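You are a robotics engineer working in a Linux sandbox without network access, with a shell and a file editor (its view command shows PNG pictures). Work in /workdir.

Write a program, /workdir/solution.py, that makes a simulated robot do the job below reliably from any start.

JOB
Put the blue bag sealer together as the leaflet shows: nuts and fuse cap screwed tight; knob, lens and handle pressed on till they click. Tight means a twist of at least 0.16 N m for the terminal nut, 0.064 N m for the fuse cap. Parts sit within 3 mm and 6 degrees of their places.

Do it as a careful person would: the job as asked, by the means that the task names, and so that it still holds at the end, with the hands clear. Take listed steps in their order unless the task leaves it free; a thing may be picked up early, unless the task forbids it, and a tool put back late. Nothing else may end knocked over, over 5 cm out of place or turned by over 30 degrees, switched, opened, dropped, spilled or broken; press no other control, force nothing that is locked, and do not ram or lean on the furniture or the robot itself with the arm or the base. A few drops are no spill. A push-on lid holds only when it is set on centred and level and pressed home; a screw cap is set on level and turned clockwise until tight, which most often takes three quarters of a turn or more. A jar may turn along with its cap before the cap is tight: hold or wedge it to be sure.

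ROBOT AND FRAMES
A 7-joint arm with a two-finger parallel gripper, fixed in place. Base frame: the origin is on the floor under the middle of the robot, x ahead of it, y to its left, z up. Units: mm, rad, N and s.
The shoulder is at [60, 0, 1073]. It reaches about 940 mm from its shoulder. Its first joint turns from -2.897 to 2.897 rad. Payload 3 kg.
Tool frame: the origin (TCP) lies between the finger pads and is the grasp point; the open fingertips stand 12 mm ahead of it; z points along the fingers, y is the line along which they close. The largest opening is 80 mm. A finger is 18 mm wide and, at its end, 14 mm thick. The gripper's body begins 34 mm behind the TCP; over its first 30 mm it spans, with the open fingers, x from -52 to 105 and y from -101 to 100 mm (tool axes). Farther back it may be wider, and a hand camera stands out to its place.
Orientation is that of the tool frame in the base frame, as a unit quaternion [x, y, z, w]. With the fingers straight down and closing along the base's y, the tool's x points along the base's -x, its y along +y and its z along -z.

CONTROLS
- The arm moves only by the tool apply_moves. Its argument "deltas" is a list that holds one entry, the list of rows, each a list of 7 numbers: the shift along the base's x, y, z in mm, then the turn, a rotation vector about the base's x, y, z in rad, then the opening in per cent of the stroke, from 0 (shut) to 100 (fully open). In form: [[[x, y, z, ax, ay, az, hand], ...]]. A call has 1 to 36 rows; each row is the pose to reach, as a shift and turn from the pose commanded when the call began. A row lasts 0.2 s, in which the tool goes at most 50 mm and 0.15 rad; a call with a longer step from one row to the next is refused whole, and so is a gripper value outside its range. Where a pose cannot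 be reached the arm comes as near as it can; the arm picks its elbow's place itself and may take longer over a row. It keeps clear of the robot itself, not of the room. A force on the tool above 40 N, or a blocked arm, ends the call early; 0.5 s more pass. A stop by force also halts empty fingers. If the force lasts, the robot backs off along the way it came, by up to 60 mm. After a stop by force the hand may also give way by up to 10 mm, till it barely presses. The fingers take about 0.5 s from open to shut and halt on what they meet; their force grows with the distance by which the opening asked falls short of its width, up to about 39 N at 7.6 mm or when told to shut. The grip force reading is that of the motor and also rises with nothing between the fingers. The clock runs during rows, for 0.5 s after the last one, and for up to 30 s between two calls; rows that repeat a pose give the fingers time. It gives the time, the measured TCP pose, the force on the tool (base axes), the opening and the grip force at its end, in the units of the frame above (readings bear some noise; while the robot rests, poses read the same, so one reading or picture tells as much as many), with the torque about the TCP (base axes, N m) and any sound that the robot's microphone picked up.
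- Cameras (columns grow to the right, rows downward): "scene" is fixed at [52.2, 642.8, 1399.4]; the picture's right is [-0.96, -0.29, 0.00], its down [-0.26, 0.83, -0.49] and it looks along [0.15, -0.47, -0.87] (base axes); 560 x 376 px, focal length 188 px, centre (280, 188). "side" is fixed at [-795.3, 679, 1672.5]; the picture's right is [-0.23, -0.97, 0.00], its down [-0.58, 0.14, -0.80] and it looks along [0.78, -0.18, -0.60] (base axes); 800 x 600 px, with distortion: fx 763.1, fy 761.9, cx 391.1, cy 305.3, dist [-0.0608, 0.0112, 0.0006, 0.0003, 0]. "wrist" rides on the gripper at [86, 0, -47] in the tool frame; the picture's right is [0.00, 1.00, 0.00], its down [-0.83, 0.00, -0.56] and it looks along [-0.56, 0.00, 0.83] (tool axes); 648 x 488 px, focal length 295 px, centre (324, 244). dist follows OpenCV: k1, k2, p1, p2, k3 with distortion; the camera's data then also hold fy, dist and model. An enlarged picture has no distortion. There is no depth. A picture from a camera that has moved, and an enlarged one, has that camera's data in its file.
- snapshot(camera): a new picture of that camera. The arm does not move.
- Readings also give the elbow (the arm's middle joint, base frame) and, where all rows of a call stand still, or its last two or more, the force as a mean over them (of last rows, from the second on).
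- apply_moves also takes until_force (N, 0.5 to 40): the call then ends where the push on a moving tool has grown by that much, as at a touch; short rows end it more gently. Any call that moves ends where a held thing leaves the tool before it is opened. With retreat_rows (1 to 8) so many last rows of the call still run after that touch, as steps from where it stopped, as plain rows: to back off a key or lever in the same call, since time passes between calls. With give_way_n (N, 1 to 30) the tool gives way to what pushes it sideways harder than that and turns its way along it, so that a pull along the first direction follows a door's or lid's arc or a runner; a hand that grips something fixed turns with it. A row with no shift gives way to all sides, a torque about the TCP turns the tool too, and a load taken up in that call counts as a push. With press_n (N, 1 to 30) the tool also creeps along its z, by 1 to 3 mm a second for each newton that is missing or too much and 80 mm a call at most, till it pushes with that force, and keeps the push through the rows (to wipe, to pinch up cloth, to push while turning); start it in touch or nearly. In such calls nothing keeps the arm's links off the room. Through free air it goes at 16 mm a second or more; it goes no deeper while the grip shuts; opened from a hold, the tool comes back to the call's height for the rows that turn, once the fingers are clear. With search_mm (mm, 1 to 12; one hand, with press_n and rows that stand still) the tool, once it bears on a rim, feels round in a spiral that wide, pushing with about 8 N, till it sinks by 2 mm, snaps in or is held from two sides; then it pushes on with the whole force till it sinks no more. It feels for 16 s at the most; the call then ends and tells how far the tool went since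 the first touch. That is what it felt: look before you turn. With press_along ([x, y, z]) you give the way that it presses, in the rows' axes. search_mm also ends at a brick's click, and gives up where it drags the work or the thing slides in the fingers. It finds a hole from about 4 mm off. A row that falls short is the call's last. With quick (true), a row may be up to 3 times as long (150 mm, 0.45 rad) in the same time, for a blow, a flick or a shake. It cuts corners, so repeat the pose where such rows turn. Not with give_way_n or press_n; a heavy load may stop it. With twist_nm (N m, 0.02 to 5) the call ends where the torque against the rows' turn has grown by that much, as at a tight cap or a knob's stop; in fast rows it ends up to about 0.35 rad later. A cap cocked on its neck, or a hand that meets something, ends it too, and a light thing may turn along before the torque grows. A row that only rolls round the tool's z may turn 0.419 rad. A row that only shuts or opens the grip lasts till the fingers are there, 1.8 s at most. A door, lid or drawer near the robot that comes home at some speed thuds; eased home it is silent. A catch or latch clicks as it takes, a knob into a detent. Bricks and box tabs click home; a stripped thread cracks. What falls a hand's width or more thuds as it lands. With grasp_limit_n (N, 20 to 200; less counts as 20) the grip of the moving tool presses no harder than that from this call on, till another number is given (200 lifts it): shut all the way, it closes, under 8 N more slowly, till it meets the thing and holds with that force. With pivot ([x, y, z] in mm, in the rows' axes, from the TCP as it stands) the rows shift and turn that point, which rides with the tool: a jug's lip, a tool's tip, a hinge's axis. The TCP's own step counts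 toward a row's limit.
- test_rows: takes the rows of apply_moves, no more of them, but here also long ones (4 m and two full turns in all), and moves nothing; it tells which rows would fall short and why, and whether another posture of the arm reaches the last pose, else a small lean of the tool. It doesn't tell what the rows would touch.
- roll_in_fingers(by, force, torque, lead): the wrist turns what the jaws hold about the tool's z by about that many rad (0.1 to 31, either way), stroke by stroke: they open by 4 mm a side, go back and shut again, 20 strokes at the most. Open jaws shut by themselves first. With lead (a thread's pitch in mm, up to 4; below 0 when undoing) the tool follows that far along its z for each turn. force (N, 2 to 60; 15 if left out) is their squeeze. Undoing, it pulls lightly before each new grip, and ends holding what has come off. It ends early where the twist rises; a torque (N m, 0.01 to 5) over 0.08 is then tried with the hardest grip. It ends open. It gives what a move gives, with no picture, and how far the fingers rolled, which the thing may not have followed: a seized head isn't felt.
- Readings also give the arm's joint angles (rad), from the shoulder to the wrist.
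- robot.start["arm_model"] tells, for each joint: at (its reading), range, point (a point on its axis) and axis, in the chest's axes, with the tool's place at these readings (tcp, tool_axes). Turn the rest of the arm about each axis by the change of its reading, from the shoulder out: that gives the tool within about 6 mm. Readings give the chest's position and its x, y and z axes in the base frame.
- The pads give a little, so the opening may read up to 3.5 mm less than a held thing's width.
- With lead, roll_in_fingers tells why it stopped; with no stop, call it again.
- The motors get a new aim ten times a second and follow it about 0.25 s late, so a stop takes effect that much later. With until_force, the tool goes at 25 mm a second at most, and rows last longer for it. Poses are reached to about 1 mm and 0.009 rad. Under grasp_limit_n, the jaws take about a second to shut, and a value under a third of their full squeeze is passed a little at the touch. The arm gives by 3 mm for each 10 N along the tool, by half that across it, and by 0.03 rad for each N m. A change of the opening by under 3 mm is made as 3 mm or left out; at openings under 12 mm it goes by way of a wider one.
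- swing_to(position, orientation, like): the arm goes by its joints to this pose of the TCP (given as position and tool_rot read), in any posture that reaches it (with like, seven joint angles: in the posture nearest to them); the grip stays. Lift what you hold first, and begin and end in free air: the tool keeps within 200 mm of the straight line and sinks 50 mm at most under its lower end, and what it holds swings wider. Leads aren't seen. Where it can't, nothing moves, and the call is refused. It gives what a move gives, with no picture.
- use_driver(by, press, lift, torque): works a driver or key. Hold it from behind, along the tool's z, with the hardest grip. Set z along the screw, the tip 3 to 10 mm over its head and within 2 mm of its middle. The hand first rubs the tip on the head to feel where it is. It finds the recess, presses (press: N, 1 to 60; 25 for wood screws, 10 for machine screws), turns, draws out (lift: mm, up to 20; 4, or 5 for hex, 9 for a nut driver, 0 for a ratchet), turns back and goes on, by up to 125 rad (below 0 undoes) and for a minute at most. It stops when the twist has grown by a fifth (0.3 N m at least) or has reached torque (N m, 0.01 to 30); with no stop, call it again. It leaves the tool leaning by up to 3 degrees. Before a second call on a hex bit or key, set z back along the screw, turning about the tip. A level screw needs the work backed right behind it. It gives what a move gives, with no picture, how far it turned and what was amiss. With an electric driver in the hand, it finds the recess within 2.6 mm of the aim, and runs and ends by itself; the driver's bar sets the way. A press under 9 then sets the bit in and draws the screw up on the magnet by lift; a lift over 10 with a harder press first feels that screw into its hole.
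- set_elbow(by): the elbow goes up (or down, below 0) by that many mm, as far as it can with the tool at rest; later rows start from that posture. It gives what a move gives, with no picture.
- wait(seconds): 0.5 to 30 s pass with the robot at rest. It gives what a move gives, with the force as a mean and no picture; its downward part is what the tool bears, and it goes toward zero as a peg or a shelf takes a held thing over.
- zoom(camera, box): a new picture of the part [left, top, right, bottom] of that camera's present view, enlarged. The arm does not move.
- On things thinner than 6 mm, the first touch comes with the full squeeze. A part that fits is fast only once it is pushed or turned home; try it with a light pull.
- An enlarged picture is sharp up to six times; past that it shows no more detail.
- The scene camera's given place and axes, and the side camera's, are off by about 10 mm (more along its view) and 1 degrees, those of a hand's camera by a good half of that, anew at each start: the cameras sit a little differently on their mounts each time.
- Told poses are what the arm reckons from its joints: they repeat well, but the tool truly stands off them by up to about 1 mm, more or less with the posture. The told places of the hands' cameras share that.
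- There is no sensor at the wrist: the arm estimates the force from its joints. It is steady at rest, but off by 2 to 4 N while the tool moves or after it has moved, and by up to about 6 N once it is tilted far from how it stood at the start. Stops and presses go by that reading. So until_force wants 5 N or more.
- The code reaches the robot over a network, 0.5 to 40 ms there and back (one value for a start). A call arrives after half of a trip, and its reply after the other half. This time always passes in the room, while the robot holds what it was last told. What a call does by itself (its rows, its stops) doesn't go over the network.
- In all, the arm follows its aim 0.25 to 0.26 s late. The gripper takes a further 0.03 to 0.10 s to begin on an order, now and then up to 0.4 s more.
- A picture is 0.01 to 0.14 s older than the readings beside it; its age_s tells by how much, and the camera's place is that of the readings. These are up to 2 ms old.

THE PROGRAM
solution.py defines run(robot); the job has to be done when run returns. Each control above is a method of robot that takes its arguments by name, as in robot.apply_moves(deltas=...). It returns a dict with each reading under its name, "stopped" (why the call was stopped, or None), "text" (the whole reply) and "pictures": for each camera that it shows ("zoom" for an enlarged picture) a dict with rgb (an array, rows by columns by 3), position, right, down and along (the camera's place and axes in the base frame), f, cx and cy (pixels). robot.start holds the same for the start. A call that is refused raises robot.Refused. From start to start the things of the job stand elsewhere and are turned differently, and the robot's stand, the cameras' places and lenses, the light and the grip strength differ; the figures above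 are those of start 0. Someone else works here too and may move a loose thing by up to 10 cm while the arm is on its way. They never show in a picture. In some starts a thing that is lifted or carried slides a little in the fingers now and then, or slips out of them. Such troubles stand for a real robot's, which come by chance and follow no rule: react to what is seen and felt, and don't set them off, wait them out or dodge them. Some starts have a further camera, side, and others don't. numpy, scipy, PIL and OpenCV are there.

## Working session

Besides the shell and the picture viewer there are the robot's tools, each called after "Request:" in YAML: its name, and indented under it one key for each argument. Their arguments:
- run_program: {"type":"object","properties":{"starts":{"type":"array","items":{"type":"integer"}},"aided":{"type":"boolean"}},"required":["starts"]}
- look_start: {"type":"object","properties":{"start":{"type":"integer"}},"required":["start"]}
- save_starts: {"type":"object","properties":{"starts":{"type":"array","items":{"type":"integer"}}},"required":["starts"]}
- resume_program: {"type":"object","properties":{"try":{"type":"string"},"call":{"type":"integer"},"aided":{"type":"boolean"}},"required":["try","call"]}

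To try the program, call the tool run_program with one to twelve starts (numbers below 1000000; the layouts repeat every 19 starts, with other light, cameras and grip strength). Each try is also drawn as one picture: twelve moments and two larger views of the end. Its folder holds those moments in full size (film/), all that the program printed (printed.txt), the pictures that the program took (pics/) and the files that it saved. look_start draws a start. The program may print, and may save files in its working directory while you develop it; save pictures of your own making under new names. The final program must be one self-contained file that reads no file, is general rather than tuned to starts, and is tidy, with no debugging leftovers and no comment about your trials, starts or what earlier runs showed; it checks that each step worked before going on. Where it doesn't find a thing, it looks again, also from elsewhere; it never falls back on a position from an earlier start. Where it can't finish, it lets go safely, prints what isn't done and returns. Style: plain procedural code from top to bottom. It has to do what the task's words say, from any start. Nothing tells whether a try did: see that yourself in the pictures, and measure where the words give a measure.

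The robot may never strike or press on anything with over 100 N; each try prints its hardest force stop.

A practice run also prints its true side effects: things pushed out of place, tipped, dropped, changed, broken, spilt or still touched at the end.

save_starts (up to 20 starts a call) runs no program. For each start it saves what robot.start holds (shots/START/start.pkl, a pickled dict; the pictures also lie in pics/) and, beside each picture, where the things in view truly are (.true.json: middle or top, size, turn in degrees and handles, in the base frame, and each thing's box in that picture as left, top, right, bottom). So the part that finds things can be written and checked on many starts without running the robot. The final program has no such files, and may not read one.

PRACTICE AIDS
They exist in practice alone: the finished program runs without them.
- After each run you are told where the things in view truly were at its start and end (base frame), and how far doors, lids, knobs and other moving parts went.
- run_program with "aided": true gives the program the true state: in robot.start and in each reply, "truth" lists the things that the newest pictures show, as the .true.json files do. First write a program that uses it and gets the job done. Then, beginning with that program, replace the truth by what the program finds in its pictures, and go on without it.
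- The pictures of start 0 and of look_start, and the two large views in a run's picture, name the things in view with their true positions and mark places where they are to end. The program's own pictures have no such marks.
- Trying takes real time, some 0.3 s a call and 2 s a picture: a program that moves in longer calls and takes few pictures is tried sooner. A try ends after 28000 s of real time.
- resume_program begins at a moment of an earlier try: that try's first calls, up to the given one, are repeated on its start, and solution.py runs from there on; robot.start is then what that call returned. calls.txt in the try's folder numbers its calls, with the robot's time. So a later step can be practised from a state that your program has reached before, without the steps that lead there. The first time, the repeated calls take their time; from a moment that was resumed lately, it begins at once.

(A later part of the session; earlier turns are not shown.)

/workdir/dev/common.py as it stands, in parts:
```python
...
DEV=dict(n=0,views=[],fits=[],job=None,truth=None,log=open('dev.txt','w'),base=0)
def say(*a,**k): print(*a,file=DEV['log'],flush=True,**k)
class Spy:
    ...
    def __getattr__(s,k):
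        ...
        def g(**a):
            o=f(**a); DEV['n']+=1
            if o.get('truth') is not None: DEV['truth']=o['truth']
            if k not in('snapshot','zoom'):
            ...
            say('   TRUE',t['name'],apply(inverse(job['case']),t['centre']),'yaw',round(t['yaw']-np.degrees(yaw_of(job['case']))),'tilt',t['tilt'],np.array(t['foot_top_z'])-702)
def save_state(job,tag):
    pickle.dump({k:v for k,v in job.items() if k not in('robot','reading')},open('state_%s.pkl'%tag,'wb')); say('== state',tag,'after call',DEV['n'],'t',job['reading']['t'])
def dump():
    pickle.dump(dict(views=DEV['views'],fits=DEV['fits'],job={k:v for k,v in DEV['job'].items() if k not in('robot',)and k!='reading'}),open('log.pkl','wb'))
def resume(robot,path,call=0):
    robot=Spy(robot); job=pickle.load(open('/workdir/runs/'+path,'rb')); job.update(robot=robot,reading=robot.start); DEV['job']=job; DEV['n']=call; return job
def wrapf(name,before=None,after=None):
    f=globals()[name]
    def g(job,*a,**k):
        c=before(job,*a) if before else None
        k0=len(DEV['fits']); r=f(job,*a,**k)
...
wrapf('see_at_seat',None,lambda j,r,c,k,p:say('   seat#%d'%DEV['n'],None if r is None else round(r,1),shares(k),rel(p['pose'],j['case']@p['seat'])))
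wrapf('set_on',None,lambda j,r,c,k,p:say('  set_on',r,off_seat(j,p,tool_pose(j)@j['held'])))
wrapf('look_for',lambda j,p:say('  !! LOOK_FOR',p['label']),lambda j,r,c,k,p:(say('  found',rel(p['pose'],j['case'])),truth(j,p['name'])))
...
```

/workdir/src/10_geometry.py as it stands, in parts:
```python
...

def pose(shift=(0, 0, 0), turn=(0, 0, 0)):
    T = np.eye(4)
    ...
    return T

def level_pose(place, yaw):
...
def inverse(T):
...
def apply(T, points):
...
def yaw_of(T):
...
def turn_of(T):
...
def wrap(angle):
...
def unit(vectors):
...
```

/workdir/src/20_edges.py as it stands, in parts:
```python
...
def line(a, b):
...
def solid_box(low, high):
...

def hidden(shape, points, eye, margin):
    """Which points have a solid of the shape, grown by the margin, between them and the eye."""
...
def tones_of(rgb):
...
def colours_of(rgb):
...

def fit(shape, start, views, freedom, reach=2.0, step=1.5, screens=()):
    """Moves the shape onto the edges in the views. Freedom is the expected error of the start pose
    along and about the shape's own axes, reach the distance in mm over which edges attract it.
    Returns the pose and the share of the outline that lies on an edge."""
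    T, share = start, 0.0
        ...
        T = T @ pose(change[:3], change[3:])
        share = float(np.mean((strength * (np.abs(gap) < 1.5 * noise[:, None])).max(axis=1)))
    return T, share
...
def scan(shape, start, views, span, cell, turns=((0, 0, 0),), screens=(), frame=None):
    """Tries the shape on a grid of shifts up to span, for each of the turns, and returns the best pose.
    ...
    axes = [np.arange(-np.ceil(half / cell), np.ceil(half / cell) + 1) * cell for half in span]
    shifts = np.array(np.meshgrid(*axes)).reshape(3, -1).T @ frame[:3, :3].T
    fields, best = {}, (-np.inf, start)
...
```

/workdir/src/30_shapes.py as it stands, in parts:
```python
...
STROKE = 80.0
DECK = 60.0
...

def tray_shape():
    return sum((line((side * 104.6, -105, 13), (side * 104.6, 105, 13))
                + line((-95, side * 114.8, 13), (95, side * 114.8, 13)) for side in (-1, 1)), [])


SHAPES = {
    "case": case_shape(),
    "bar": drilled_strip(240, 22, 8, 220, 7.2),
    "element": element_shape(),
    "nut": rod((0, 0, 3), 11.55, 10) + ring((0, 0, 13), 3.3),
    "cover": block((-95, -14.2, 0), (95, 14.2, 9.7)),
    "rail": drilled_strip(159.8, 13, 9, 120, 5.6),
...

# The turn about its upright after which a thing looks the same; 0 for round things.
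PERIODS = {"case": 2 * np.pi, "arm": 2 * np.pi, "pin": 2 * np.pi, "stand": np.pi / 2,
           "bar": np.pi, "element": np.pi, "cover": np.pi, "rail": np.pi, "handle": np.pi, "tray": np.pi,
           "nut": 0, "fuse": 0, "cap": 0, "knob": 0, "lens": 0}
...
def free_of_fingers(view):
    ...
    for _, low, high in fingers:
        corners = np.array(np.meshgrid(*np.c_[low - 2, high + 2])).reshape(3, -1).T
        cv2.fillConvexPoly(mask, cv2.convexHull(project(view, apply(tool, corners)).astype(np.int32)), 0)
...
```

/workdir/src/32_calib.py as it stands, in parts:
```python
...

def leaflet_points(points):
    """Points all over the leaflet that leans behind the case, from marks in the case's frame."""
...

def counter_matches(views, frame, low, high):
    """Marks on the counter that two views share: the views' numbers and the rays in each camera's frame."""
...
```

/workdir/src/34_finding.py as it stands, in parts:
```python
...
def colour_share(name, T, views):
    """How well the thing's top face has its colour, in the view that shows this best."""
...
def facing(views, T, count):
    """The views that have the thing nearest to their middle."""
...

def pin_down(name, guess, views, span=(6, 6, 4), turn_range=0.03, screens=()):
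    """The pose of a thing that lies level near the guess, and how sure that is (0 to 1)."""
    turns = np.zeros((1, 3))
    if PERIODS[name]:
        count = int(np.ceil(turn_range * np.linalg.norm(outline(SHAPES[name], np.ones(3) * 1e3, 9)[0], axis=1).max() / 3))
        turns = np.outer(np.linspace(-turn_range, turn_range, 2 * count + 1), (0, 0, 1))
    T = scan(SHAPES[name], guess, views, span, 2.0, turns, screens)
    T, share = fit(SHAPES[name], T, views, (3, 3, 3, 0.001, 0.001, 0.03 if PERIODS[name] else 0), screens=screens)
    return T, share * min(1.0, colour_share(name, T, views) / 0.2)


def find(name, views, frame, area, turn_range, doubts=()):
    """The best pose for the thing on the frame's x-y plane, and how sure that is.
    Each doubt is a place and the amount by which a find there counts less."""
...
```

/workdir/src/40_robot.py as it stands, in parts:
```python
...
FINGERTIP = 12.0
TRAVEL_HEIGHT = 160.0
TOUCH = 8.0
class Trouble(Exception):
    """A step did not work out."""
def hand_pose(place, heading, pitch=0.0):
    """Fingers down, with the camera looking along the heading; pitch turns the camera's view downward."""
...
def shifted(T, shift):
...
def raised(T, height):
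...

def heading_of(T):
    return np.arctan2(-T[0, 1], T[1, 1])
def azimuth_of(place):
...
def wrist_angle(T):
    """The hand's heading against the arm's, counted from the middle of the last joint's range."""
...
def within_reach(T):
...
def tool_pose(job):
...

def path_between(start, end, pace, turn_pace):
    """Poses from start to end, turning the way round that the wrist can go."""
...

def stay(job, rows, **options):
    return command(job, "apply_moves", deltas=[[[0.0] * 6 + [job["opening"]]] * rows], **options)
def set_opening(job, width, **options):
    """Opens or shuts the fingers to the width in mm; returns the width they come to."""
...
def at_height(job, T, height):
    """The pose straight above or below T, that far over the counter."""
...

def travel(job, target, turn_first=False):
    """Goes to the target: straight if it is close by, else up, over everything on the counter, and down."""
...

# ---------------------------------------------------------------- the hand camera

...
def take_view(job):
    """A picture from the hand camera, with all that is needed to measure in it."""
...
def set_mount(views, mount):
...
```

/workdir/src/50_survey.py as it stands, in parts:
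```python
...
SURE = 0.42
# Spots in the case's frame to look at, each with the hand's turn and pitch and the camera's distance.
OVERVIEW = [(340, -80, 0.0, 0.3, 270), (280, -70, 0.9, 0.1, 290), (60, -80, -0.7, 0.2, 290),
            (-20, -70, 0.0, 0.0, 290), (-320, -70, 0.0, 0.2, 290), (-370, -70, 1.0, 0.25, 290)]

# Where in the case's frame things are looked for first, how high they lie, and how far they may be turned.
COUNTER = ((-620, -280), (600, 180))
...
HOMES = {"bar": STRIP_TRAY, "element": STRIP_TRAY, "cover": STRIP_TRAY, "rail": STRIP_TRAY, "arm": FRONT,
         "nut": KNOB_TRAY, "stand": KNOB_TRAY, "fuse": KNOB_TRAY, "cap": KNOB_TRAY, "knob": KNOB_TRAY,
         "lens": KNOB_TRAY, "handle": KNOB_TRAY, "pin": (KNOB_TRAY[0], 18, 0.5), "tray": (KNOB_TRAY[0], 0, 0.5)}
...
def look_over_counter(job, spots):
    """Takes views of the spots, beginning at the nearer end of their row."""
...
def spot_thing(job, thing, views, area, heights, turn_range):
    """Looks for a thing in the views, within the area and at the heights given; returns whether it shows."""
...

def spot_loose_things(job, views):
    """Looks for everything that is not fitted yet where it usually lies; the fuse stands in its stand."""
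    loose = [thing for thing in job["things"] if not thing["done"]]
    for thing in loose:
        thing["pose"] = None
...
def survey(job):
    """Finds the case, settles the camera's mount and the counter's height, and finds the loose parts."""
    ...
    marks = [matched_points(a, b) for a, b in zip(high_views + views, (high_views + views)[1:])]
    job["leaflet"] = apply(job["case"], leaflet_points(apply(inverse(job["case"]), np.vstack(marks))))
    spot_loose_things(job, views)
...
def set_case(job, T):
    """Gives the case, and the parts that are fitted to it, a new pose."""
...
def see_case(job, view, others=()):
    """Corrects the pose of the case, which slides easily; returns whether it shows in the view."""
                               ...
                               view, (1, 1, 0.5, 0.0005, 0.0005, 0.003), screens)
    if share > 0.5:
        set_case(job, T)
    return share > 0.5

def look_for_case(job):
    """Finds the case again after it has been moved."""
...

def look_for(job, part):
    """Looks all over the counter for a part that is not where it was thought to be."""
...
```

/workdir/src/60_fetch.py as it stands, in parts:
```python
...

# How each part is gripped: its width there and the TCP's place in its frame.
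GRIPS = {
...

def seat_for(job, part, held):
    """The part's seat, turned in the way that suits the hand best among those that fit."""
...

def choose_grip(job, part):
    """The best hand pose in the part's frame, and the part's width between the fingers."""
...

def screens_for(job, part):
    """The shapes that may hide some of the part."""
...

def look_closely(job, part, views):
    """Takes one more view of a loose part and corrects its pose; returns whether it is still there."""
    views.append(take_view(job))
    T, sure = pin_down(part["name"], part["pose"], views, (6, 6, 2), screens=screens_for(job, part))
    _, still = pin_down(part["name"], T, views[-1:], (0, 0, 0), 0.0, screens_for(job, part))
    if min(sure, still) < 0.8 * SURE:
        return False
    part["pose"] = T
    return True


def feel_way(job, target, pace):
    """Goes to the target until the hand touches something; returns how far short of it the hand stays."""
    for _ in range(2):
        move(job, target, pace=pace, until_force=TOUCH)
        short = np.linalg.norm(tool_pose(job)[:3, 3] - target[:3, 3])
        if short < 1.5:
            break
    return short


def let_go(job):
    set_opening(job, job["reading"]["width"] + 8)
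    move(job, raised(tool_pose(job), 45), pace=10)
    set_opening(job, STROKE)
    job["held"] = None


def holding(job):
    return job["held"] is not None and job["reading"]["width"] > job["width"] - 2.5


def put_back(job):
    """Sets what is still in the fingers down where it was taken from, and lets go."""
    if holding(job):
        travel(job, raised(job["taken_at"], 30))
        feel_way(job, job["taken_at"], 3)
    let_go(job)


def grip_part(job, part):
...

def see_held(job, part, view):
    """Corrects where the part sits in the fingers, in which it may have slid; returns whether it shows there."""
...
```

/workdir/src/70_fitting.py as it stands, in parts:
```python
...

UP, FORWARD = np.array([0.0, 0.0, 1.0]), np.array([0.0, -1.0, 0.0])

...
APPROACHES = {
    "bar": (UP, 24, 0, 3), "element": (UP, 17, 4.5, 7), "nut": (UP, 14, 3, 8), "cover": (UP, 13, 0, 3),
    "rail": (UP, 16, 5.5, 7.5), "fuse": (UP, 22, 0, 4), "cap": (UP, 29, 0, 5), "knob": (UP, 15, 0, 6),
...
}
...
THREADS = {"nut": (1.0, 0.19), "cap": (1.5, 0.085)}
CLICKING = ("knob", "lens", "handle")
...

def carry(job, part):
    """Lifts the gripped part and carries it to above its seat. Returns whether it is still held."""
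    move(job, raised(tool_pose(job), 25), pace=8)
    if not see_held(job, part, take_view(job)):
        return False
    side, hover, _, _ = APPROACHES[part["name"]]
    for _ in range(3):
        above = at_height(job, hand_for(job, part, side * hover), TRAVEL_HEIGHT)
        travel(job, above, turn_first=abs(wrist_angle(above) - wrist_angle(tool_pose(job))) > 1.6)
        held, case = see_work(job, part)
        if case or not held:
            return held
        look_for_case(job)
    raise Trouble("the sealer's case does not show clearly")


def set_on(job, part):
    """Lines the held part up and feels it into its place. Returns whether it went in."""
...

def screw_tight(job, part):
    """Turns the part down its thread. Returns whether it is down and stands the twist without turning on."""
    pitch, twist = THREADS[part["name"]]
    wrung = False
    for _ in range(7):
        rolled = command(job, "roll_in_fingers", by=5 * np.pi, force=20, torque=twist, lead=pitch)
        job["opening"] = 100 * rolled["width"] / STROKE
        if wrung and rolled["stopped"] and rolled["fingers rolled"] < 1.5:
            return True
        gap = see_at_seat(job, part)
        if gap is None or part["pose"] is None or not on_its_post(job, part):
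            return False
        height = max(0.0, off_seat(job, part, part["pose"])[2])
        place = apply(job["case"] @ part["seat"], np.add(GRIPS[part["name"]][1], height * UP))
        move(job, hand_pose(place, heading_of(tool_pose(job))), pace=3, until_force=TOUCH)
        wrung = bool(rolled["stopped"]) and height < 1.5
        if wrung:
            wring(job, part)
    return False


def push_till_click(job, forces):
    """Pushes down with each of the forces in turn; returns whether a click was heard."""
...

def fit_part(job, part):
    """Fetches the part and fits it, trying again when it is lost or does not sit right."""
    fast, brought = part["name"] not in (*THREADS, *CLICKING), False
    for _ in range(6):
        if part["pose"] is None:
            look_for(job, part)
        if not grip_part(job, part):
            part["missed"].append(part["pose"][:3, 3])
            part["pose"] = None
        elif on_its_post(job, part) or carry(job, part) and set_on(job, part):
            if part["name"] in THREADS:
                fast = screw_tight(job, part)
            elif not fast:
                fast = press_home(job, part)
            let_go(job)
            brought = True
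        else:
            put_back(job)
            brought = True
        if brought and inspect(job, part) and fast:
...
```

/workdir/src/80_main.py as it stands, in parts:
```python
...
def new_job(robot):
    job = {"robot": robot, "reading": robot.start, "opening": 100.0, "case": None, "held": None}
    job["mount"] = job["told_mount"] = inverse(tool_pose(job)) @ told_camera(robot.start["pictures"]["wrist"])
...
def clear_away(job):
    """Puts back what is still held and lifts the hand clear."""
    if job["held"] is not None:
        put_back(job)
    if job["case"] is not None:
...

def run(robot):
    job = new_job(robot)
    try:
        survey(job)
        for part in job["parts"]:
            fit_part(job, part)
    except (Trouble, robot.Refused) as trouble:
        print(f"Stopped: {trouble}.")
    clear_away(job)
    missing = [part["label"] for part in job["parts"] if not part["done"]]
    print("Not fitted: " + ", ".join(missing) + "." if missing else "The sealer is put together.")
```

View /workdir/start0/pics/000_side.png

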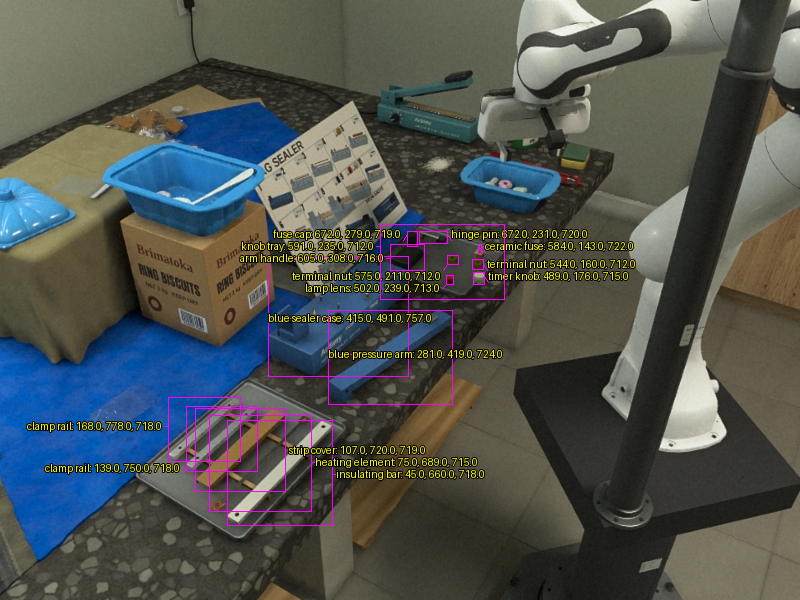

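```bash
cd /workdir; cp -r src scratch/src_019; python3 - <<'E'
import re
def sub(path, old, new):
    s=open(path).read(); assert s.count(old)==1,(path,old,s.count(old)); open(path,'w').write(s.replace(old,new))
def between(path, a, b, new):
    s=open(path).read(); i=s.index(a); j=s.index(b,i) if b else len(s); open(path,'w').write(s[:i]+new+s[j:])

# geometry
sub('src/10_geometry.py','def pose(shift','UP = np.array([0.0, 0.0, 1.0])\n\n\ndef pose(shift')
s=open('src/10_geometry.py').read().rstrip('\n')+'''


def grid_of(*axes):
    return np.array(np.meshgrid(*axes)).reshape(len(axes), -1).T


'''
open('src/10_geometry.py','w').write(s)
sub('src/20_edges.py',"shifts = np.array(np.meshgrid(*axes)).reshape(3, -1).T @ frame","shifts = grid_of(*axes) @ frame")
sub('src/30_shapes.py',"corners = np.array(np.meshgrid(*np.c_[low - 2, high + 2])).reshape(3, -1).T","corners = grid_of(*np.c_[low - 2, high + 2])")

# share that weighs the ends of long things
sub('src/20_edges.py','def fit(shape, start, views, freedom, reach=2.0, step=1.5, screens=()):','def fit(shape, start, views, freedom, reach=2.0, step=1.5, screens=(), ends=0.0):')
sub('src/20_edges.py','''    Returns the pose and the share of the outline that lies on an edge."""''','''    Returns the pose and the share of the outline that lies on an edge, in which the edges across
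    the shape's x axis count more by the weight "ends"."""''')
sub('src/20_edges.py','''        share = float(np.mean((strength * (np.abs(gap) < 1.5 * noise[:, None])).max(axis=1)))''','''        across = motion[:, 0] ** 2 / np.maximum((motion[:, :3] ** 2).sum(axis=1), 1e-9)
        share = float(np.average((strength * (np.abs(gap) < 1.5 * noise[:, None])).max(axis=1), weights=1 + ends * across))''')
between('src/34_finding.py','def pin_down(','def find(','''def pin_down(name, guess, views, span=(6, 6, 4), turn_range=0.03, screens=()):
    """The pose of a thing that lies near the guess, and how sure that is (0 to 1)."""
    turns, tilt = np.zeros((1, 3)), 0.001 if guess[2, 2] > 0.9998 else 0.05
    if PERIODS[name]:
        count = int(np.ceil(turn_range * np.abs(BODIES[name]).max() / 3))
        turns = np.outer(np.linspace(-turn_range, turn_range, 2 * count + 1), guess[2, :3])
    T = scan(SHAPES[name], guess, views, span, 2.0, turns, screens)
    T, share = fit(SHAPES[name], T, views, (3, 3, 3, tilt, tilt, max(tilt, 0.03) if PERIODS[name] else 0),
                   screens=screens, ends=6.0 if name in LONG else 0.0)
    return T, share * min(1.0, colour_share(name, T, views) / 0.2)


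''')

# shapes
between('src/30_shapes.py','def tray_shape','SHAPES = {','''def tray_shape():
    shape = []
    for side in (-1, 1):
        shape += line((side * 104.6, -105, 13), (side * 104.6, 105, 13))
        shape += line((-95, side * 114.8, 13), (95, side * 114.8, 13))
        shape += solid_box((side * 102.1 - 2.5, -114.8, 4), (side * 102.1 + 2.5, 114.8, 13))
        shape += solid_box((-104.6, side * 112.3 - 2.5, 4), (104.6, side * 112.3 + 2.5, 13))
    return shape


''')
sub('src/30_shapes.py','''# The turn about its upright''','''BODIES = {name: surface_points(shape) for name, shape in SHAPES.items()}
LONG = ("bar", "element", "cover", "rail", "arm")

# The turn about its upright''')
sub('src/20_edges.py','''def hidden(''','''def surface_points(shape, step=3.0):
    """Points all over the solids of the shape."""
    clouds = []
    for kind, start, *rest in shape:
        if kind not in ("box", "rod"):
            continue
        across = np.arange(3) != rest[2] if kind == "rod" else np.zeros(3, bool)
        low, high = start - rest[0] * across, start + np.where(across, *rest[:2]) if kind == "rod" else rest[0]
        points = grid_of(*(np.linspace(a, b, 2 + int((b - a) / step)) for a, b in zip(low, high)))
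        points = points[((points == low) | (points == high)).any(axis=1)]
        outward = (points - start) * across
        excess = np.maximum(np.linalg.norm(outward, axis=1, keepdims=True) - rest[0], 0)
        clouds.append(points - excess * unit(outward))
    points = np.vstack(clouds)
    return points[np.unique(np.round(points / 2), axis=0, return_index=True)[1]]


def hidden(''')

between('src/32_calib.py','def leaflet_points','def counter_matches','''def backdrop_points(marks):
    """Points all over the leaflet that leans behind the case and the things beside it, from marks in the case's frame."""
    x, y, z = marks[((marks > (0, 70, 20)) & (marks < (430, 350, 300))).all(axis=1)].T
    usual = np.array([80.0, 0.0, 0.58])
    plane = least_squares(lambda p: np.r_[p[0] + p[1] * x + p[2] * z - y, (p - usual) * (0.01, 20, 20)],
                          usual, loss="soft_l1", f_scale=2.0).x
    x, z = grid_of(np.arange(0, 450, 8), np.arange(24, 260, 4)).T
    return np.vstack([np.c_[x, plane[0] + plane[1] * x + plane[2] * z, z],
                      grid_of(np.arange(-200, 0, 8), [160], np.arange(0, 220, 8))])


''')

# moving
between('src/40_robot.py','def path_between','def stay(','''def path_between(start, end, pace, turn_pace, wound=0.0):
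    """Poses from start to end, turning the way round that the wrist can go.
    Wound is by how many whole turns the wrist's angle at the start differs from what the pose tells."""
    shift = end[:3, 3] - start[:3, 3]
    spin = wrist_angle(end) - wrist_angle(start) - 2 * np.pi * wound + wrap(azimuth_of(end[:3, 3]) - azimuth_of(start[:3, 3]))
    lean = turn_of(inverse(start) @ level_pose((0, 0, 0), -spin) @ end)
    count = max(1, int(np.ceil(max(np.linalg.norm(shift) / pace, np.hypot(spin, np.linalg.norm(lean)) / turn_pace))))
    poses = []
    for share in np.arange(1, count + 1) / count:
        T = level_pose((0, 0, 0), share * spin) @ start @ pose(turn=share * lean)
        T[:3, 3] = start[:3, 3] + share * shift
        poses.append(T)
    return poses


def command(job, control, **arguments):
    job["reading"] = getattr(job["robot"], control)(**arguments)
    return job["reading"]


def follow(job, poses, **options):
    """Goes through the poses, one to a row. Returns whether it got through without a stop."""
    while poses:
        here, rows = tool_pose(job), []
        step = poses[0] @ inverse(here)
        if np.linalg.norm(poses[0][:3, 3] - here[:3, 3]) > 49 or np.linalg.norm(turn_of(step)) > 0.149:
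            return False
        for T in poses[:36]:
            turn = turn_of(T @ inverse(here))
            if np.linalg.norm(turn) > 2.8:
                break
            rows.append([float(value) for value in (*(T[:3, 3] - here[:3, 3]), *turn, job["opening"])])
        if command(job, "apply_moves", deltas=[rows], **options)["stopped"]:
            return False
        poses = poses[len(rows):]
    return True


def move(job, *targets, pace=40.0, turn_pace=0.12, **options):
    """Goes through the target poses at the pace (mm a row). Returns whether it got there without a stop."""
    poses, start = [], tool_pose(job)
    wound = np.round((-job["reading"]["joint angles"][6] - np.pi / 4 - wrist_angle(start)) / (2 * np.pi))
    for target in targets:
        poses += path_between(start, target, pace, turn_pace, wound) + [target]
        start, wound = target, 0
    return follow(job, poses, **options)


''')
between('src/40_robot.py','def travel(','# ---------------------------------------------------------------- the hand camera','''def travel(job, target):
    """Goes to the target: straight if it is close by, else up, over everything on the counter, and down."""
    here = tool_pose(job)
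    if np.linalg.norm(target[:2, 3] - here[:2, 3]) < 15 and np.linalg.norm(turn_of(inverse(here) @ target)) < 0.15:
        return move(job, target)
    stops = [at_height(job, T, TRAVEL_HEIGHT) for T in (here, target)]
    return move(job, *[stop for stop, T in zip(stops, (here, target)) if stop[2, 3] > T[2, 3] + 1], target)


''')
sub('src/40_robot.py','''def heading_of(T):''','''def tilt_of(T):
    """The angle between a thing's upright and the vertical."""
    return np.arccos(np.clip(T[2, 2], -1, 1))


def heading_of(T):''')

open('src/45_space.py','w').write('''

# ---------------------------------------------------------------- keeping clear of things

MARGIN = 10.0
RIM = 13.0


def obstacles(job, part):
    """Points on everything, other than the part, that the hand has to keep clear of."""
    others = [("case", job["case"])] + [(thing["name"], thing["pose"]) for thing in job["things"]
                                        if thing is not part and thing["pose"] is not None]
    return np.vstack([job["backdrop"], *job["bumps"]] + [apply(T, BODIES[name]) for name, T in others])


def around(points, place, radius):
    return points[np.hypot(*(points[:, :2] - place[:2]).T) < radius]


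def hand_blocks(opening):
    """The fingertips, fingers, body and camera: how far each spans in x and in y to either side, and its front in z."""
    return [(-9, 9, opening / 2, opening / 2 + 14, FINGERTIP), (-11, 11, opening / 2 + 4, opening / 2 + 28, -8),
            (-35, 35, -101, 101, -34), (-52, 105, -45, 45, -34)]


def clearance(hand, opening, points):
    """The least gap between the points and the hand as it comes in to that pose."""
    x, y, z = apply(inverse(hand), points).T
    return min(np.max([back - x, x - ahead, inner - np.abs(y), np.abs(y) - outer, z - front], axis=0).min(initial=99.0)
               for back, ahead, inner, outer, front in hand_blocks(opening))


def lowest_point(hand, opening):
    """The height of the hand's lowest corner."""
    return min(apply(hand, grid_of((back, ahead), (-outer, outer), [front]))[:, 2].min()
               for back, ahead, _, outer, front in hand_blocks(opening))


def clear_height(job, hand, opening, points):
    """The pose at which the hand, on its way straight up from there, is clear of everything."""
    points = around(points, hand[:3, 3], 230)
    hand = raised(hand, max(0.0, job["case"][2, 3] + RIM + MARGIN - lowest_point(hand, opening)))
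    for _ in range(40):
        gap = clearance(hand, opening, points)
        if gap > MARGIN - 0.5:
            break
        hand = raised(hand, max(2.0, MARGIN - gap))
    return hand


def clear_with_load(job, part, hand, points):
    """The lowest pose straight above or below the hand's at which it and the held part are clear of everything."""
    frame = level_pose((*hand[:2, 3], 0), heading_of(hand))
    load = apply(inverse(frame) @ hand @ job["held"], BODIES[part["name"]][::5])
    local = apply(inverse(frame), around(points, hand[:3, 3], 260))
    below = ((local[:, :2] > load[:, :2].min(axis=0) - MARGIN) & (local[:, :2] < load[:, :2].max(axis=0) + MARGIN)).all(axis=1)
    ground = local[below, 2].max(initial=job["case"][2, 3] + RIM)
    return clear_height(job, raised(hand, ground + MARGIN - load[:, 2].min()), job["width"], points)


def transport(job, part, target):
    """Takes the held part to over the target, slowly and no higher than it takes to clear what is in the way."""
    here, points = tool_pose(job), obstacles(job, part)
    route = [here]
    if part["name"] in LONG and abs(wrist_angle(target) - wrist_angle(here)) > 1.6:
        route += path_between(here, shifted(target, here[:3, 3] - target[:3, 3]), 12, 0.06)
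    route += path_between(route[-1], target, 12, 0.06)
    needed = np.array([clear_with_load(job, part, T, points)[2, 3] for T in route])
    needed[[0, -1]] = np.maximum(needed[[0, -1]], (here[2, 3], target[2, 3]))
    heights = np.minimum(np.maximum.accumulate(needed), np.maximum.accumulate(needed[::-1])[::-1])
    poses = [here]
    for T, before, height, after in zip(route, np.r_[heights[0], heights], heights, np.r_[heights[1:], heights[-1]]):
        poses += path_between(poses[-1], raised(T, max(before, height, after) - T[2, 3]), 13, 0.07)
    return follow(job, poses[1:] + poses[-1:])
''')

# survey
between('src/50_survey.py','OVERVIEW = [','# Where in the case','''OVERVIEW = [(340, -80, 0.0, 0.3, 270), (280, -70, 0.9, 0.1, 290), (90, 40, 1.5, 0.3, 330), (60, -80, -0.7, 0.2, 290),
            (-20, -70, 0.0, 0.0, 290), (-150, 10, 1.5, 0.3, 330), (-370, -70, 1.0, 0.25, 290), (-320, -70, 0.0, 0.2, 290)]

''')
sub('src/50_survey.py','''job["leaflet"] = apply(job["case"], leaflet_points(''','''job["backdrop"] = apply(job["case"], backdrop_points(''')
sub('src/50_survey.py','''    spot_loose_things(job, views)


def fitted_shapes''','''    job["overview"] = views
    spot_loose_things(job, views)


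def fitted_shapes''')
sub('src/50_survey.py','''    if share > 0.5:
        set_case(job, T)
    return share > 0.5''','''    if share > 0.44:
        set_case(job, T)
    return share > 0.44''')
between('src/50_survey.py','def look_for(job, part)',None,'''def look_again(job):
    """Takes the views of the first survey once more, beginning at the nearer end of their row."""
    views, here = [], tool_pose(job)[:3, 3]
    first, last = (np.linalg.norm(job["overview"][end]["tool"][:3, 3] - here) for end in (0, -1))
    for before in job["overview"][::1 if first < last else -1]:
        travel(job, before["tool"])
        views.append(take_view(job))
    return views


def look_for(job, part):
    """Looks all over the counter for a part that is not where it was thought to be."""
    job["opening"] = 100.0
    for turn in (0.0, -0.5):
        views = look_over_counter(job, [(x, y, own + turn, *rest) for x, y, own, *rest in OVERVIEW]) if turn else look_again(job)
        if not see_case(job, facing(views, job["case"], 1)[0]):
            look_for_case(job)
        spot_loose_things(job, views)
        heights = sorted({HOMES[part["name"]][1], 10 if part["name"] == "pin" else 2, DECK + 4})
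        if part["pose"] is not None or spot_thing(job, part, views, COUNTER, heights, np.pi):
            return
    raise Trouble(f"the {part['label']} is not in sight")
''')

between('src/60_fetch.py','# How each part is gripped','def seat_for','''# How each part is gripped: its width there, the TCP's place in its frame, and how far that may shift along the part.
GRIPS = {
    "bar": (22, (20, 0, 15), 70), "element": (6, (80, 0, 8.5), 90), "cover": (28.4, (15, 0, 14.5), 80),
    "rail": (13, (15, 0, 17), 70), "nut": (23, (0, 0, 15.5), 0), "fuse": (6.2, (0, 0, 32), 0),
    "cap": (23.3, (0, 0, 24), 0), "knob": (25, (0, 0, 16), 0), "lens": (17, (0, 0, 15), 0),
    "arm": (36, (25, 0, 31), 50), "pin": (16, (0, -3, 3), 0), "handle": (46, (0, 0, 17), 0),
}
ROOM = 10.0


def pinches(name):
    """The places to pinch a part: a cost, the upright hand's pose in the part's frame, and the width there."""
    width, place, reach = GRIPS[name]
    if not PERIODS[name]:
        return [(0.8 * abs(aside), hand_pose(place, heading) @ pose((aside, 0, 0)), width)
                for heading in np.arange(24) * np.pi / 12 for aside in (0, -3, 3)]
    if name == "pin":
        return [(0, hand_pose(place, np.pi / 2), width), (8, hand_pose(place, -np.pi / 2), width)]
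    if name == "handle":
        return [(5 * (quarter % 2), hand_pose(place, quarter * np.pi / 2), 72 if quarter % 2 else width) for quarter in range(4)]
    return [(0.05 * abs(along - place[0]) + 5 * (name == "arm" and flip > 0),
             level_pose((0, 0, 0), flip) @ hand_pose((along, 0, place[2]), np.pi), width)
            for along in np.arange(-reach, reach + 1, 10) for flip in (0, np.pi)]


def grip_choices(job, part):
    """The ways to grip the part, the cheapest first: a cost, the hand's pose in the part's frame, the same without
    the roll that the part takes on as the fingers shut, and the width."""
    usual, choices = yaw_of(job["case"]) + np.pi / 2 + 0.4, []
    leans = {(lean, roll, lift): (pose((0, 0, -lift - 3 * abs(lean)), (0, lean, 0)), pose((0, 0, -12 * abs(roll)), (roll, 0, 0)))
             for lean, roll, lift in grid_of((0, -0.08, -0.16, -0.24, 0.12, 0.24), (0, -0.15, 0.15, -0.3, 0.3), (0, 3))}
    for cost, grip, width in pinches(part["name"]):
        cost += 1.5 * abs(wrap(heading_of(part["pose"] @ grip) - usual))
        choices += [(cost + 25 * abs(lean) + 35 * abs(roll) + 2.2 * lift, grip @ leant @ rolled, grip @ leant, width)
                    for (lean, roll, lift), (leant, rolled) in leans.items()]
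    return sorted(choices, key=lambda choice: choice[0])


''')
between('src/60_fetch.py','def choose_grip','def screens_for','''def crowding(hand, width, points):
    """The cost of the hand coming close to things; it is high where it would touch them."""
    gap = clearance(hand, min(STROKE, width + ROOM), points)
    return 2 * max(0.0, 4 - gap) + 40 * (gap < 0.3)


def choose_grip(job, part):
    """The best way to grip the part, with room for the hand both where the part lies and at its seat."""
    points, best = obstacles(job, part), (np.inf,)
    here, there = (around(points, T[:3, 3], 220) for T in (part["pose"], job["case"] @ part["seat"]))
    side, _, stop, _ = APPROACHES[part["name"]]
    for cost, grip, square, width in grip_choices(job, part):
        if cost > best[0]:
            break
        hand, seated = part["pose"] @ grip, shifted(seat_for(job, part, inverse(square)) @ square, stop * UP * side[2])
        if within_reach(hand) and within_reach(seated) and lowest_point(hand, width) > job["case"][2, 3] - 1:
            cost += crowding(hand, width, here)
            cost += crowding(seated, width - 4, there) / 2 if cost < best[0] else 0
            best = min(best, (cost, grip, square, width), key=lambda choice: choice[0])
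    if len(best) == 1:
        raise Trouble(f"the {part['label']} is out of reach")
    return best[1:]


''')
between('src/60_fetch.py','def look_closely','def see_held','''def look_closely(job, part, views):
    """Takes one more view of a loose part and corrects its pose; returns whether it is still there."""
    views.append(take_view(job))
    T, sure = pin_down(part["name"], part["pose"], views, (6, 6, 2), screens=screens_for(job, part))
    _, still = pin_down(part["name"], T, views[-1:], (0, 0, 0), 0.0, screens_for(job, part))
    there = min(sure, still) > 0.8 * SURE
    if not there:
        part["missed"].append(part["pose"][:3, 3])
    part["pose"] = T if there else None
    return there


def feel_way(job, target, pace):
    """Goes to the target until the hand touches something; returns how far short of it the hand stays."""
    for _ in range(2):
        move(job, target, pace=pace, until_force=TOUCH)
        short = np.linalg.norm(tool_pose(job)[:3, 3] - target[:3, 3])
        if short < 1.5:
            break
    return short


def let_go(job):
    set_opening(job, job["reading"]["width"] + 8)
    move(job, raised(tool_pose(job), 45), pace=10)
    set_opening(job, STROKE)
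    job["held"] = None


def holding(job):
    return job["held"] is not None and job["reading"]["width"] > job["width"] - 2.5


def put_back(job, part):
    """Sets the part down where it was taken from, if it is still in the fingers, and lets go."""
    if holding(job) and transport(job, part, job["taken_at"]):
        feel_way(job, job["taken_at"], 3)
    part["pose"] = tool_pose(job) @ job["held"] if holding(job) else None
    let_go(job)


def look_from_above(job, part, hand, height, views):
    """Looks at the part with the open hand upright, that far over its pose; returns whether the part is there."""
    above = hand_pose(hand[:3, 3] + height * UP, heading_of(hand))
    above = above if within_reach(above) else raised(hand, height)
    job["opening"] = 100.0
    travel(job, clear_height(job, above, STROKE, obstacles(job, None)))
    return look_closely(job, part, views)


def grip_part(job, part):
    """Looks at the part on the way down and takes hold of it. Returns whether it is in the fingers."""
    views = []
    if not look_from_above(job, part, part["pose"] @ choose_grip(job, part)[0], 135, views):
        return False
    grip, square, width = choose_grip(job, part)
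    if not look_from_above(job, part, part["pose"] @ grip, 45, views):
        return False
    hand, opening = part["pose"] @ grip, min(STROKE, width + ROOM)
    job["opening"] = 100 * opening / STROKE
    move(job, clear_height(job, raised(hand, 28), opening, obstacles(job, None)), pace=8)
    if feel_way(job, hand, 5) > 3.5:
        job["bumps"].append(apply(tool_pose(job), grid_of((-6, 6), (-opening / 2 - 7, opening / 2 + 7), [FINGERTIP])))
    elif width - 4.5 < set_opening(job, 0, grasp_limit_n=200) < width + 2:
        job["held"], job["width"], job["taken_at"] = inverse(square), job["reading"]["width"], tool_pose(job)
        job["held"][[0, 2], 3] += (inverse(tool_pose(job)) @ hand)[[0, 2], 3]
        return True
    let_go(job)
    return False


''')

sub('src/70_fitting.py','UP, FORWARD = np.array([0.0, 0.0, 1.0]), np.array([0.0, -1.0, 0.0])','FORWARD = np.array([0.0, -1.0, 0.0])')
between('src/70_fitting.py','def carry(','def set_on(','''def carry(job, part):
    """Lifts the gripped part and carries it to above its seat. Returns whether it is still held."""
    move(job, clear_with_load(job, part, tool_pose(job), obstacles(job, part)), pace=6)
    if not see_held(job, part, take_view(job)):
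        return False
    side, hover, _, _ = APPROACHES[part["name"]]
    for _ in range(3):
        if not transport(job, part, hand_for(job, part, side * hover)):
            return False
        held, case = see_work(job, part)
        if case or not held:
            return held
        look_for_case(job)
    raise Trouble("the sealer's case does not show clearly")


''')
between('src/70_fitting.py','def screw_tight(','def push_till_click(','''def screw_tight(job, part):
    """Turns the part down its thread. Returns whether it is down and has stood the twist twice."""
    pitch, twist = THREADS[part["name"]]
    wrung = False
    for _ in range(7):
        rolled = command(job, "roll_in_fingers", by=3.0 if wrung else 5 * np.pi, force=20, torque=twist, lead=pitch)
        job["opening"] = 100 * rolled["width"] / STROKE
        move(job, hand_pose(tool_pose(job)[:3, 3], yaw_of(job["case"]) + np.pi / 2 + 0.3))
        if see_at_seat(job, part) is None or part["pose"] is None or not on_its_post(job, part):
            return False
        height = max(0.0, off_seat(job, part, part["pose"])[2])
        place = apply(job["case"] @ part["seat"], np.add(GRIPS[part["name"]][1], height * UP))
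        move(job, hand_pose(place, heading_of(tool_pose(job))), pace=3, until_force=TOUCH)
        if height < 1.2 and (rolled["stopped"] or wrung):
            wring(job, part)
            if wrung:
                return True
            wrung = True
    return False


''')
between('src/70_fitting.py','def fit_part(',None,'''def fit_part(job, part):
    """Fetches the part and fits it, trying again when it is lost or does not sit right."""
    fast, job["bumps"] = part["name"] not in (*THREADS, *CLICKING), []
    for _ in range(8):
        if part["pose"] is None:
            look_for(job, part)
        if not grip_part(job, part):
            continue
        if not (on_its_post(job, part) or carry(job, part) and set_on(job, part)):
            put_back(job, part)
            continue
        if not fast and tool_pose(job)[2, 2] < -0.998:
            fast = screw_tight(job, part) if part["name"] in THREADS else press_home(job, part)
        let_go(job)
        if inspect(job, part) and fast:
            part["done"] = True
            return
    raise Trouble(f"the {part['label']} does not sit right")
''')
sub('src/80_main.py','"case": None, "held": None}','"case": None, "held": None, "bumps": []}')
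sub('src/80_main.py','''    if job["held"] is not None:
        put_back(job)''','''    if job["held"] is not None:
        put_back(job, next(part for part in job["parts"] if not part["done"]))''')

# dev
sub('dev/common.py',"o=f(**a); DEV['n']+=1","o=f(**a); DEV['n']+=1\n            if DEV['n']>1400 or time.time()-DEV['t0']>DEV.get('limit',1800): raise RuntimeError('dev guard')")
sub('dev/common.py',"base=0)","base=0,t0=time.time())")
sub('dev/common.py',"job={k:v for k,v in DEV['job'].items() if k not in('robot',)and k!='reading'})","job={k:v for k,v in DEV['job'].items() if k not in('robot','reading','overview')})")
between('dev/common.py','def save_state','def dump','''def save_state(job,tag):
    if not os.path.exists('overview.pkl'): pickle.dump([{k:x for k,x in v.items() if k not in('tones','colours','free')} for v in job['overview']],open('overview.pkl','wb'))
    pickle.dump({k:v for k,v in job.items() if k not in('robot','reading','overview')},open('state_%s.pkl'%tag,'wb')); say('== state',tag,'after call',DEV['n'],'t',job['reading']['t'],'real',int(time.time()-DEV['t0']))
''')
between('dev/common.py','def resume','def wrapf','''def resume(robot,path,call=0):
    robot=Spy(robot); job=pickle.load(open('/workdir/runs/'+path,'rb')); job.update(robot=robot,reading=robot.start); DEV['job']=job; DEV['n']=call
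    job['overview']=pickle.load(open('/workdir/runs/'+path.split('/')[0]+'/overview.pkl','rb'))
    for v in job['overview']: v.update(tones=tones_of(v['rgb']),colours=colours_of(v['rgb']))
    set_mount(job['overview'],job['mount']); return job
''')
sub('dev/common.py',"wrapf('set_on',","""wrapf('choose_grip',lambda j,p:time.time(),lambda j,r,c,k,p:say('   choice',r[0][:3,3],'lean/roll %.2f %.2f'%(np.arcsin(r[0][2,0]),np.arcsin(r[0][2,1])),'gap %.1f'%clearance(p['pose']@r[0],min(80,r[2]+ROOM),obstacles(j,p)),'%.1fs'%(time.time()-c)))
wrapf('transport',lambda j,p,t:time.time(),lambda j,r,c,k,p,t:say('   transport',r,apply(inverse(j['case']),tool_pose(j)[:3,3]),'%.1fs'%(time.time()-c)))
wrapf('set_on',""")
open('dev/skip.py','w').write('''
def run(robot):
    job=new_job(robot); groups=[0,0,0,0,0,0,0,1,1,2,3,4,4,4]; dead=set()
    try:
        survey(job)
        for g,part in zip(groups,job['parts']):
            if g in dead: continue
            try: fit_part(job,part)
            except Trouble as t:
                say('TROUBLE',t); print('TROUBLE',t); dead.add(g)
                if job['held'] is not None: put_back(job,part)
        clear_away(job); say('END',[p['label'] for p in job['parts'] if not p['done']],'real',int(time.time()-DEV['t0']))
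    except Exception: say(traceback.format_exc())
    finally: dump()
''')
E
./build.sh; cat > scratch/t_plan.py <<'E'
import sys,time,pickle,numpy as np
exec(open('/workdir/solution.py').read())
np.set_printoptions(suppress=True,precision=1,linewidth=200)
print({k:len(v) for k,v in BODIES.items()})
for run in sys.argv[1:]:
    job=pickle.load(open('/workdir/runs/%s/state_0.pkl'%run,'rb')); job['backdrop']=job['leaflet']; job['bumps']=[]
    for part in job['parts']:
        t=time.time(); grip,sq,w=choose_grip(job,part); t=time.time()-t
        hand=part['pose']@grip; job['held']=inverse(sq); job['width']=w
        side,hover,stop,_=APPROACHES[part['name']]; tgt=hand_for(job,part,side*hover)
        job['reading']={'position':hand[:3,3],'tool_rot':Rotation.from_matrix(hand[:3,:3]).as_quat()}
        got=[]; follow=lambda j,p,**o:got.extend(p)
        t2=time.time(); transport(job,part,tgt); t2=time.time()-t2
        z=[int(T[2,3]-job['case'][2,3]) for T in got]
        print('%-8s'%part['name'],grip[:3,3],'lean/roll %.2f %.2f'%(np.arcsin(grip[2,0]),np.arcsin(grip[2,1])),'gap %.1f %.1f'%(clearance(hand,min(80,w+ROOM),obstacles(job,part)),clearance(hand_for(job,part,side*stop),w+6,obstacles(job,part))),'wrist %.1f'%wrist_angle(hand),'%.1fs %.1fs'%(t,t2),len(z),z[::max(1,len(z)//10)],z[-1])
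        part['pose']=job['case']@part['seat']; part['done']=True
E
./py scratch/t_plan.py 019_start8 019_start9 019_start10
```

```text
{'case': 35814, 'bar': 1832, 'element': 306, 'nut': 210, 'cover': 1874, 'rail': 1014, 'fuse': 114, 'cap': 643, 'knob': 554, 'lens': 283, 'arm': 9880, 'pin': 349, 'handle': 2268, 'tray': 3532, 'stand': 430}
bar      [20.  0. 15.] lean/roll -0.00 0.00 gap 8.9 2.8 wrist 0.2 0.0s 0.3s 44 [38, 38, 38, 74, 87, 107, 112, 123, 135, 135, 114] 104
element  [40.   0.   8.5] lean/roll -0.00 0.00 gap 7.3 1.0 wrist 0.2 0.1s 0.4s 45 [27, 43, 75, 86, 103, 112, 132, 128, 128, 128, 118, 97] 97
nut      [-0.  -3.  15.5] lean/roll -0.00 0.00 gap 4.3 4.9 wrist -0.3 0.1s 0.4s 45 [30, 53, 54, 55, 65, 65, 87, 94, 95, 99, 101, 111] 111
nut      [ 0.   0.  15.5] lean/roll -0.00 0.00 gap 3.1 7.5 wrist -0.4 0.1s 0.2s 29 [26, 45, 54, 54, 54, 55, 55, 57, 74, 83, 83, 90, 101, 101, 101] 101
cover    [10.   0.  14.5] lean/roll -0.00 0.00 gap 4.7 3.3 wrist 0.2 0.0s 0.3s 44 [34, 43, 75, 122, 134, 134, 134, 134, 134, 134, 106] 106
rail     [40. -0. 20.] lean/roll -0.00 0.00 gap 8.2 2.8 wrist 0.3 0.2s 0.3s 44 [43, 75, 87, 108, 140, 140, 140, 140, 140, 130, 112] 112
rail     [20. -0. 20.] lean/roll -0.00 0.00 gap 51.5 2.8 wrist 0.3 0.2s 0.3s 44 [43, 54, 87, 108, 139, 139, 139, 139, 139, 130, 112] 112
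fuse     [ 0.  0. 32.] lean/roll -0.00 0.00 gap 7.5 1.8 wrist 0.2 0.1s 0.4s 43 [48, 59, 59, 59, 68, 77, 78, 98, 102, 102, 120] 120
cap      [ 0.  0. 24.] lean/roll -0.00 0.00 gap 7.4 7.1 wrist -0.2 0.0s 0.3s 38 [37, 47, 57, 69, 76, 76, 76, 76, 94, 94, 104, 125, 125] 125
knob     [ 0.  0. 16.] lean/roll -0.00 0.00 gap 20.6 5.8 wrist 0.1 0.0s 0.2s 31 [29, 39, 39, 49, 78, 86, 91, 95, 95, 99, 99] 99
lens     [ 0.  0. 15.] lean/roll -0.00 0.00 gap 3.4 4.3 wrist 1.2 0.0s 0.2s 35 [27, 38, 42, 42, 42, 42, 42, 42, 69, 85, 94, 94] 94
arm      [-10.2   0.   33.1] lean/roll 0.12 -0.15 gap 4.5 16.8 wrist 0.8 0.3s 0.2s 25 [45, 57, 67, 88, 103, 122, 138, 138, 145, 152, 152, 151, 151] 151
pin      [-0.  -3.   3.2] lean/roll -0.08 0.00 gap 11.6 -0.2 wrist -0.4 0.0s 0.4s 53 [28, 40, 46, 59, 92, 127, 134, 131, 131, 131, 131] 131
handle   [ 0.  0. 17.] lean/roll -0.00 0.00 gap 6.3 8.0 wrist 1.0 0.0s 0.1s 25 [31, 40, 40, 58, 77, 98, 119, 133, 140, 140, 140, 140, 140] 140
bar      [20.  0. 15.] lean/roll -0.00 0.00 gap 8.9 2.8 wrist 0.1 0.0s 0.3s 47 [38, 38, 60, 60, 87, 87, 112, 112, 135, 135, 135, 104] 104
element  [80.   0.   8.5] lean/roll -0.00 0.00 gap 7.5 1.0 wrist 0.2 0.1s 0.4s 46 [31, 43, 64, 86, 86, 105, 113, 128, 128, 128, 128, 97] 97
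nut      [ 0.   0.  15.5] lean/roll -0.00 0.00 gap 10.7 7.5 wrist -0.6 0.0s 0.4s 44 [27, 39, 39, 46, 52, 82, 82, 95, 95, 98, 107] 112
nut      [ 0.   0.  15.5] lean/roll -0.00 0.00 gap 5.0 7.5 wrist 0.6 0.0s 0.1s 24 [28, 37, 37, 37, 45, 70, 82, 82, 90, 96, 101, 101] 101
cover    [10.   0.  14.5] lean/roll -0.00 0.00 gap 3.9 3.3 wrist 0.2 0.0s 0.3s 45 [34, 43, 65, 86, 122, 134, 134, 134, 134, 134, 106, 106] 106
rail     [10. -0. 20.] lean/roll -0.00 0.00 gap 8.0 2.8 wrist 0.2 0.2s 0.3s 44 [43, 43, 75, 107, 140, 140, 140, 140, 140, 130, 112] 112
rail     [20. -0. 20.] lean/roll -0.00 0.00 gap 61.8 2.8 wrist 0.2 0.3s 0.3s 45 [43, 43, 86, 96, 140, 140, 140, 140, 140, 140, 112, 112] 112
fuse     [ 0.  0. 32.] lean/roll -0.00 0.00 gap 7.5 1.8 wrist 0.3 0.1s 0.4s 43 [47, 58, 58, 58, 58, 58, 69, 89, 102, 102, 120] 120
cap      [ 0.  3. 24.] lean/roll -0.00 0.00 gap 4.1 7.1 wrist -0.4 0.1s 0.3s 37 [38, 48, 48, 48, 48, 48, 49, 69, 89, 94, 114, 126, 126] 126
knob     [ 0.  0. 16.] lean/roll -0.00 0.00 gap 21.4 5.8 wrist 0.2 0.0s 0.2s 30 [29, 39, 40, 40, 74, 86, 95, 95, 95, 99] 99
lens     [ 3. -0. 15.] lean/roll -0.00 0.00 gap 4.0 4.3 wrist 1.4 0.1s 0.2s 34 [26, 38, 38, 38, 38, 38, 39, 50, 85, 88, 94, 94] 94
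arm      [30.  -0.  32.8] lean/roll -0.00 -0.15 gap 2.7 11.0 wrist 0.5 0.2s 0.2s 25 [44, 56, 79, 103, 103, 126, 137, 145, 152, 151, 151, 151, 151] 151
pin      [-0.  -3.   3.2] lean/roll -0.08 0.00 gap 11.8 -0.2 wrist -0.3 0.0s 0.4s 53 [27, 40, 45, 58, 92, 127, 134, 131, 131, 131, 131] 131
handle   [ 0.  -0.  18.8] lean/roll -0.00 -0.15 gap 2.7 8.0 wrist 1.6 0.0s 0.1s 25 [33, 44, 54, 75, 94, 111, 135, 135, 141, 141, 141, 141, 140] 140
bar      [20.  0. 15.] lean/roll -0.00 0.00 gap 9.1 2.8 wrist 0.1 0.0s 0.3s 44 [38, 60, 68, 77, 85, 108, 113, 124, 135, 135, 114] 104
element  [40.   0.   8.5] lean/roll -0.00 0.00 gap 7.3 1.0 wrist 0.2 0.1s 0.3s 45 [27, 43, 64, 86, 86, 111, 131, 128, 128, 128, 118, 97] 97
nut      [ 0.   0.  15.5] lean/roll -0.00 0.00 gap 7.4 7.5 wrist -0.0 0.0s 0.3s 39 [27, 35, 35, 37, 47, 57, 82, 89, 95, 95, 99, 101, 112] 112
nut      [ 0.   0.  15.5] lean/roll -0.00 0.00 gap 11.4 7.5 wrist -1.2 0.0s 0.2s 27 [25, 35, 37, 41, 47, 47, 63, 82, 82, 87, 93, 101, 101, 101] 101
cover    [10.   0.  14.5] lean/roll -0.00 0.00 gap 4.6 3.3 wrist 0.2 0.0s 0.2s 43 [35, 43, 85, 134, 134, 134, 134, 134, 134, 125, 106] 106
rail     [20. -0. 20.] lean/roll -0.00 0.00 gap 8.2 2.8 wrist 0.2 0.2s 0.3s 41 [43, 64, 86, 127, 139, 139, 139, 139, 139, 112, 112] 112
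rail     [20. -0. 20.] lean/roll -0.00 0.00 gap 41.3 2.8 wrist 0.2 0.3s 0.3s 43 [43, 64, 85, 118, 139, 139, 139, 139, 139, 121, 112] 112
fuse     [ 0.  0. 32.] lean/roll -0.00 0.00 gap 7.5 1.8 wrist 0.4 0.1s 0.4s 43 [47, 59, 63, 63, 63, 63, 78, 98, 102, 102, 120] 120
cap      [ 0.  0. 24.] lean/roll -0.00 0.00 gap 4.9 7.1 wrist -0.1 0.0s 0.3s 43 [38, 47, 47, 47, 47, 47, 49, 90, 94, 114, 125] 125
knob     [ 0.  0. 16.] lean/roll -0.00 0.00 gap 12.2 5.8 wrist 0.2 0.0s 0.2s 29 [29, 39, 39, 39, 42, 58, 82, 86, 86, 95, 95, 95, 99, 99, 99] 99
lens     [ 0.  0. 15.] lean/roll -0.00 0.00 gap 5.2 4.3 wrist 0.0 0.0s 0.2s 25 [27, 38, 38, 38, 38, 47, 54, 72, 83, 85, 93, 94, 94] 94
arm      [-20.   0.  31.] lean/roll -0.00 0.00 gap 5.0 17.4 wrist -2.7 0.0s 0.6s 85 [42, 56, 66, 101, 120, 128, 136, 136, 136, 136, 151] 151
pin      [-0.  -3.   3.2] lean/roll -0.08 0.00 gap 11.5 -0.2 wrist -0.2 0.0s 0.4s 53 [28, 42, 45, 58, 93, 127, 135, 131, 131, 131, 131] 131
handle   [ 0.  0. 17.] lean/roll -0.00 0.00 gap 8.0 8.0 wrist 1.2 0.0s 0.1s 25 [31, 40, 40, 58, 77, 98, 121, 133, 140, 140, 140, 140, 140] 140
```

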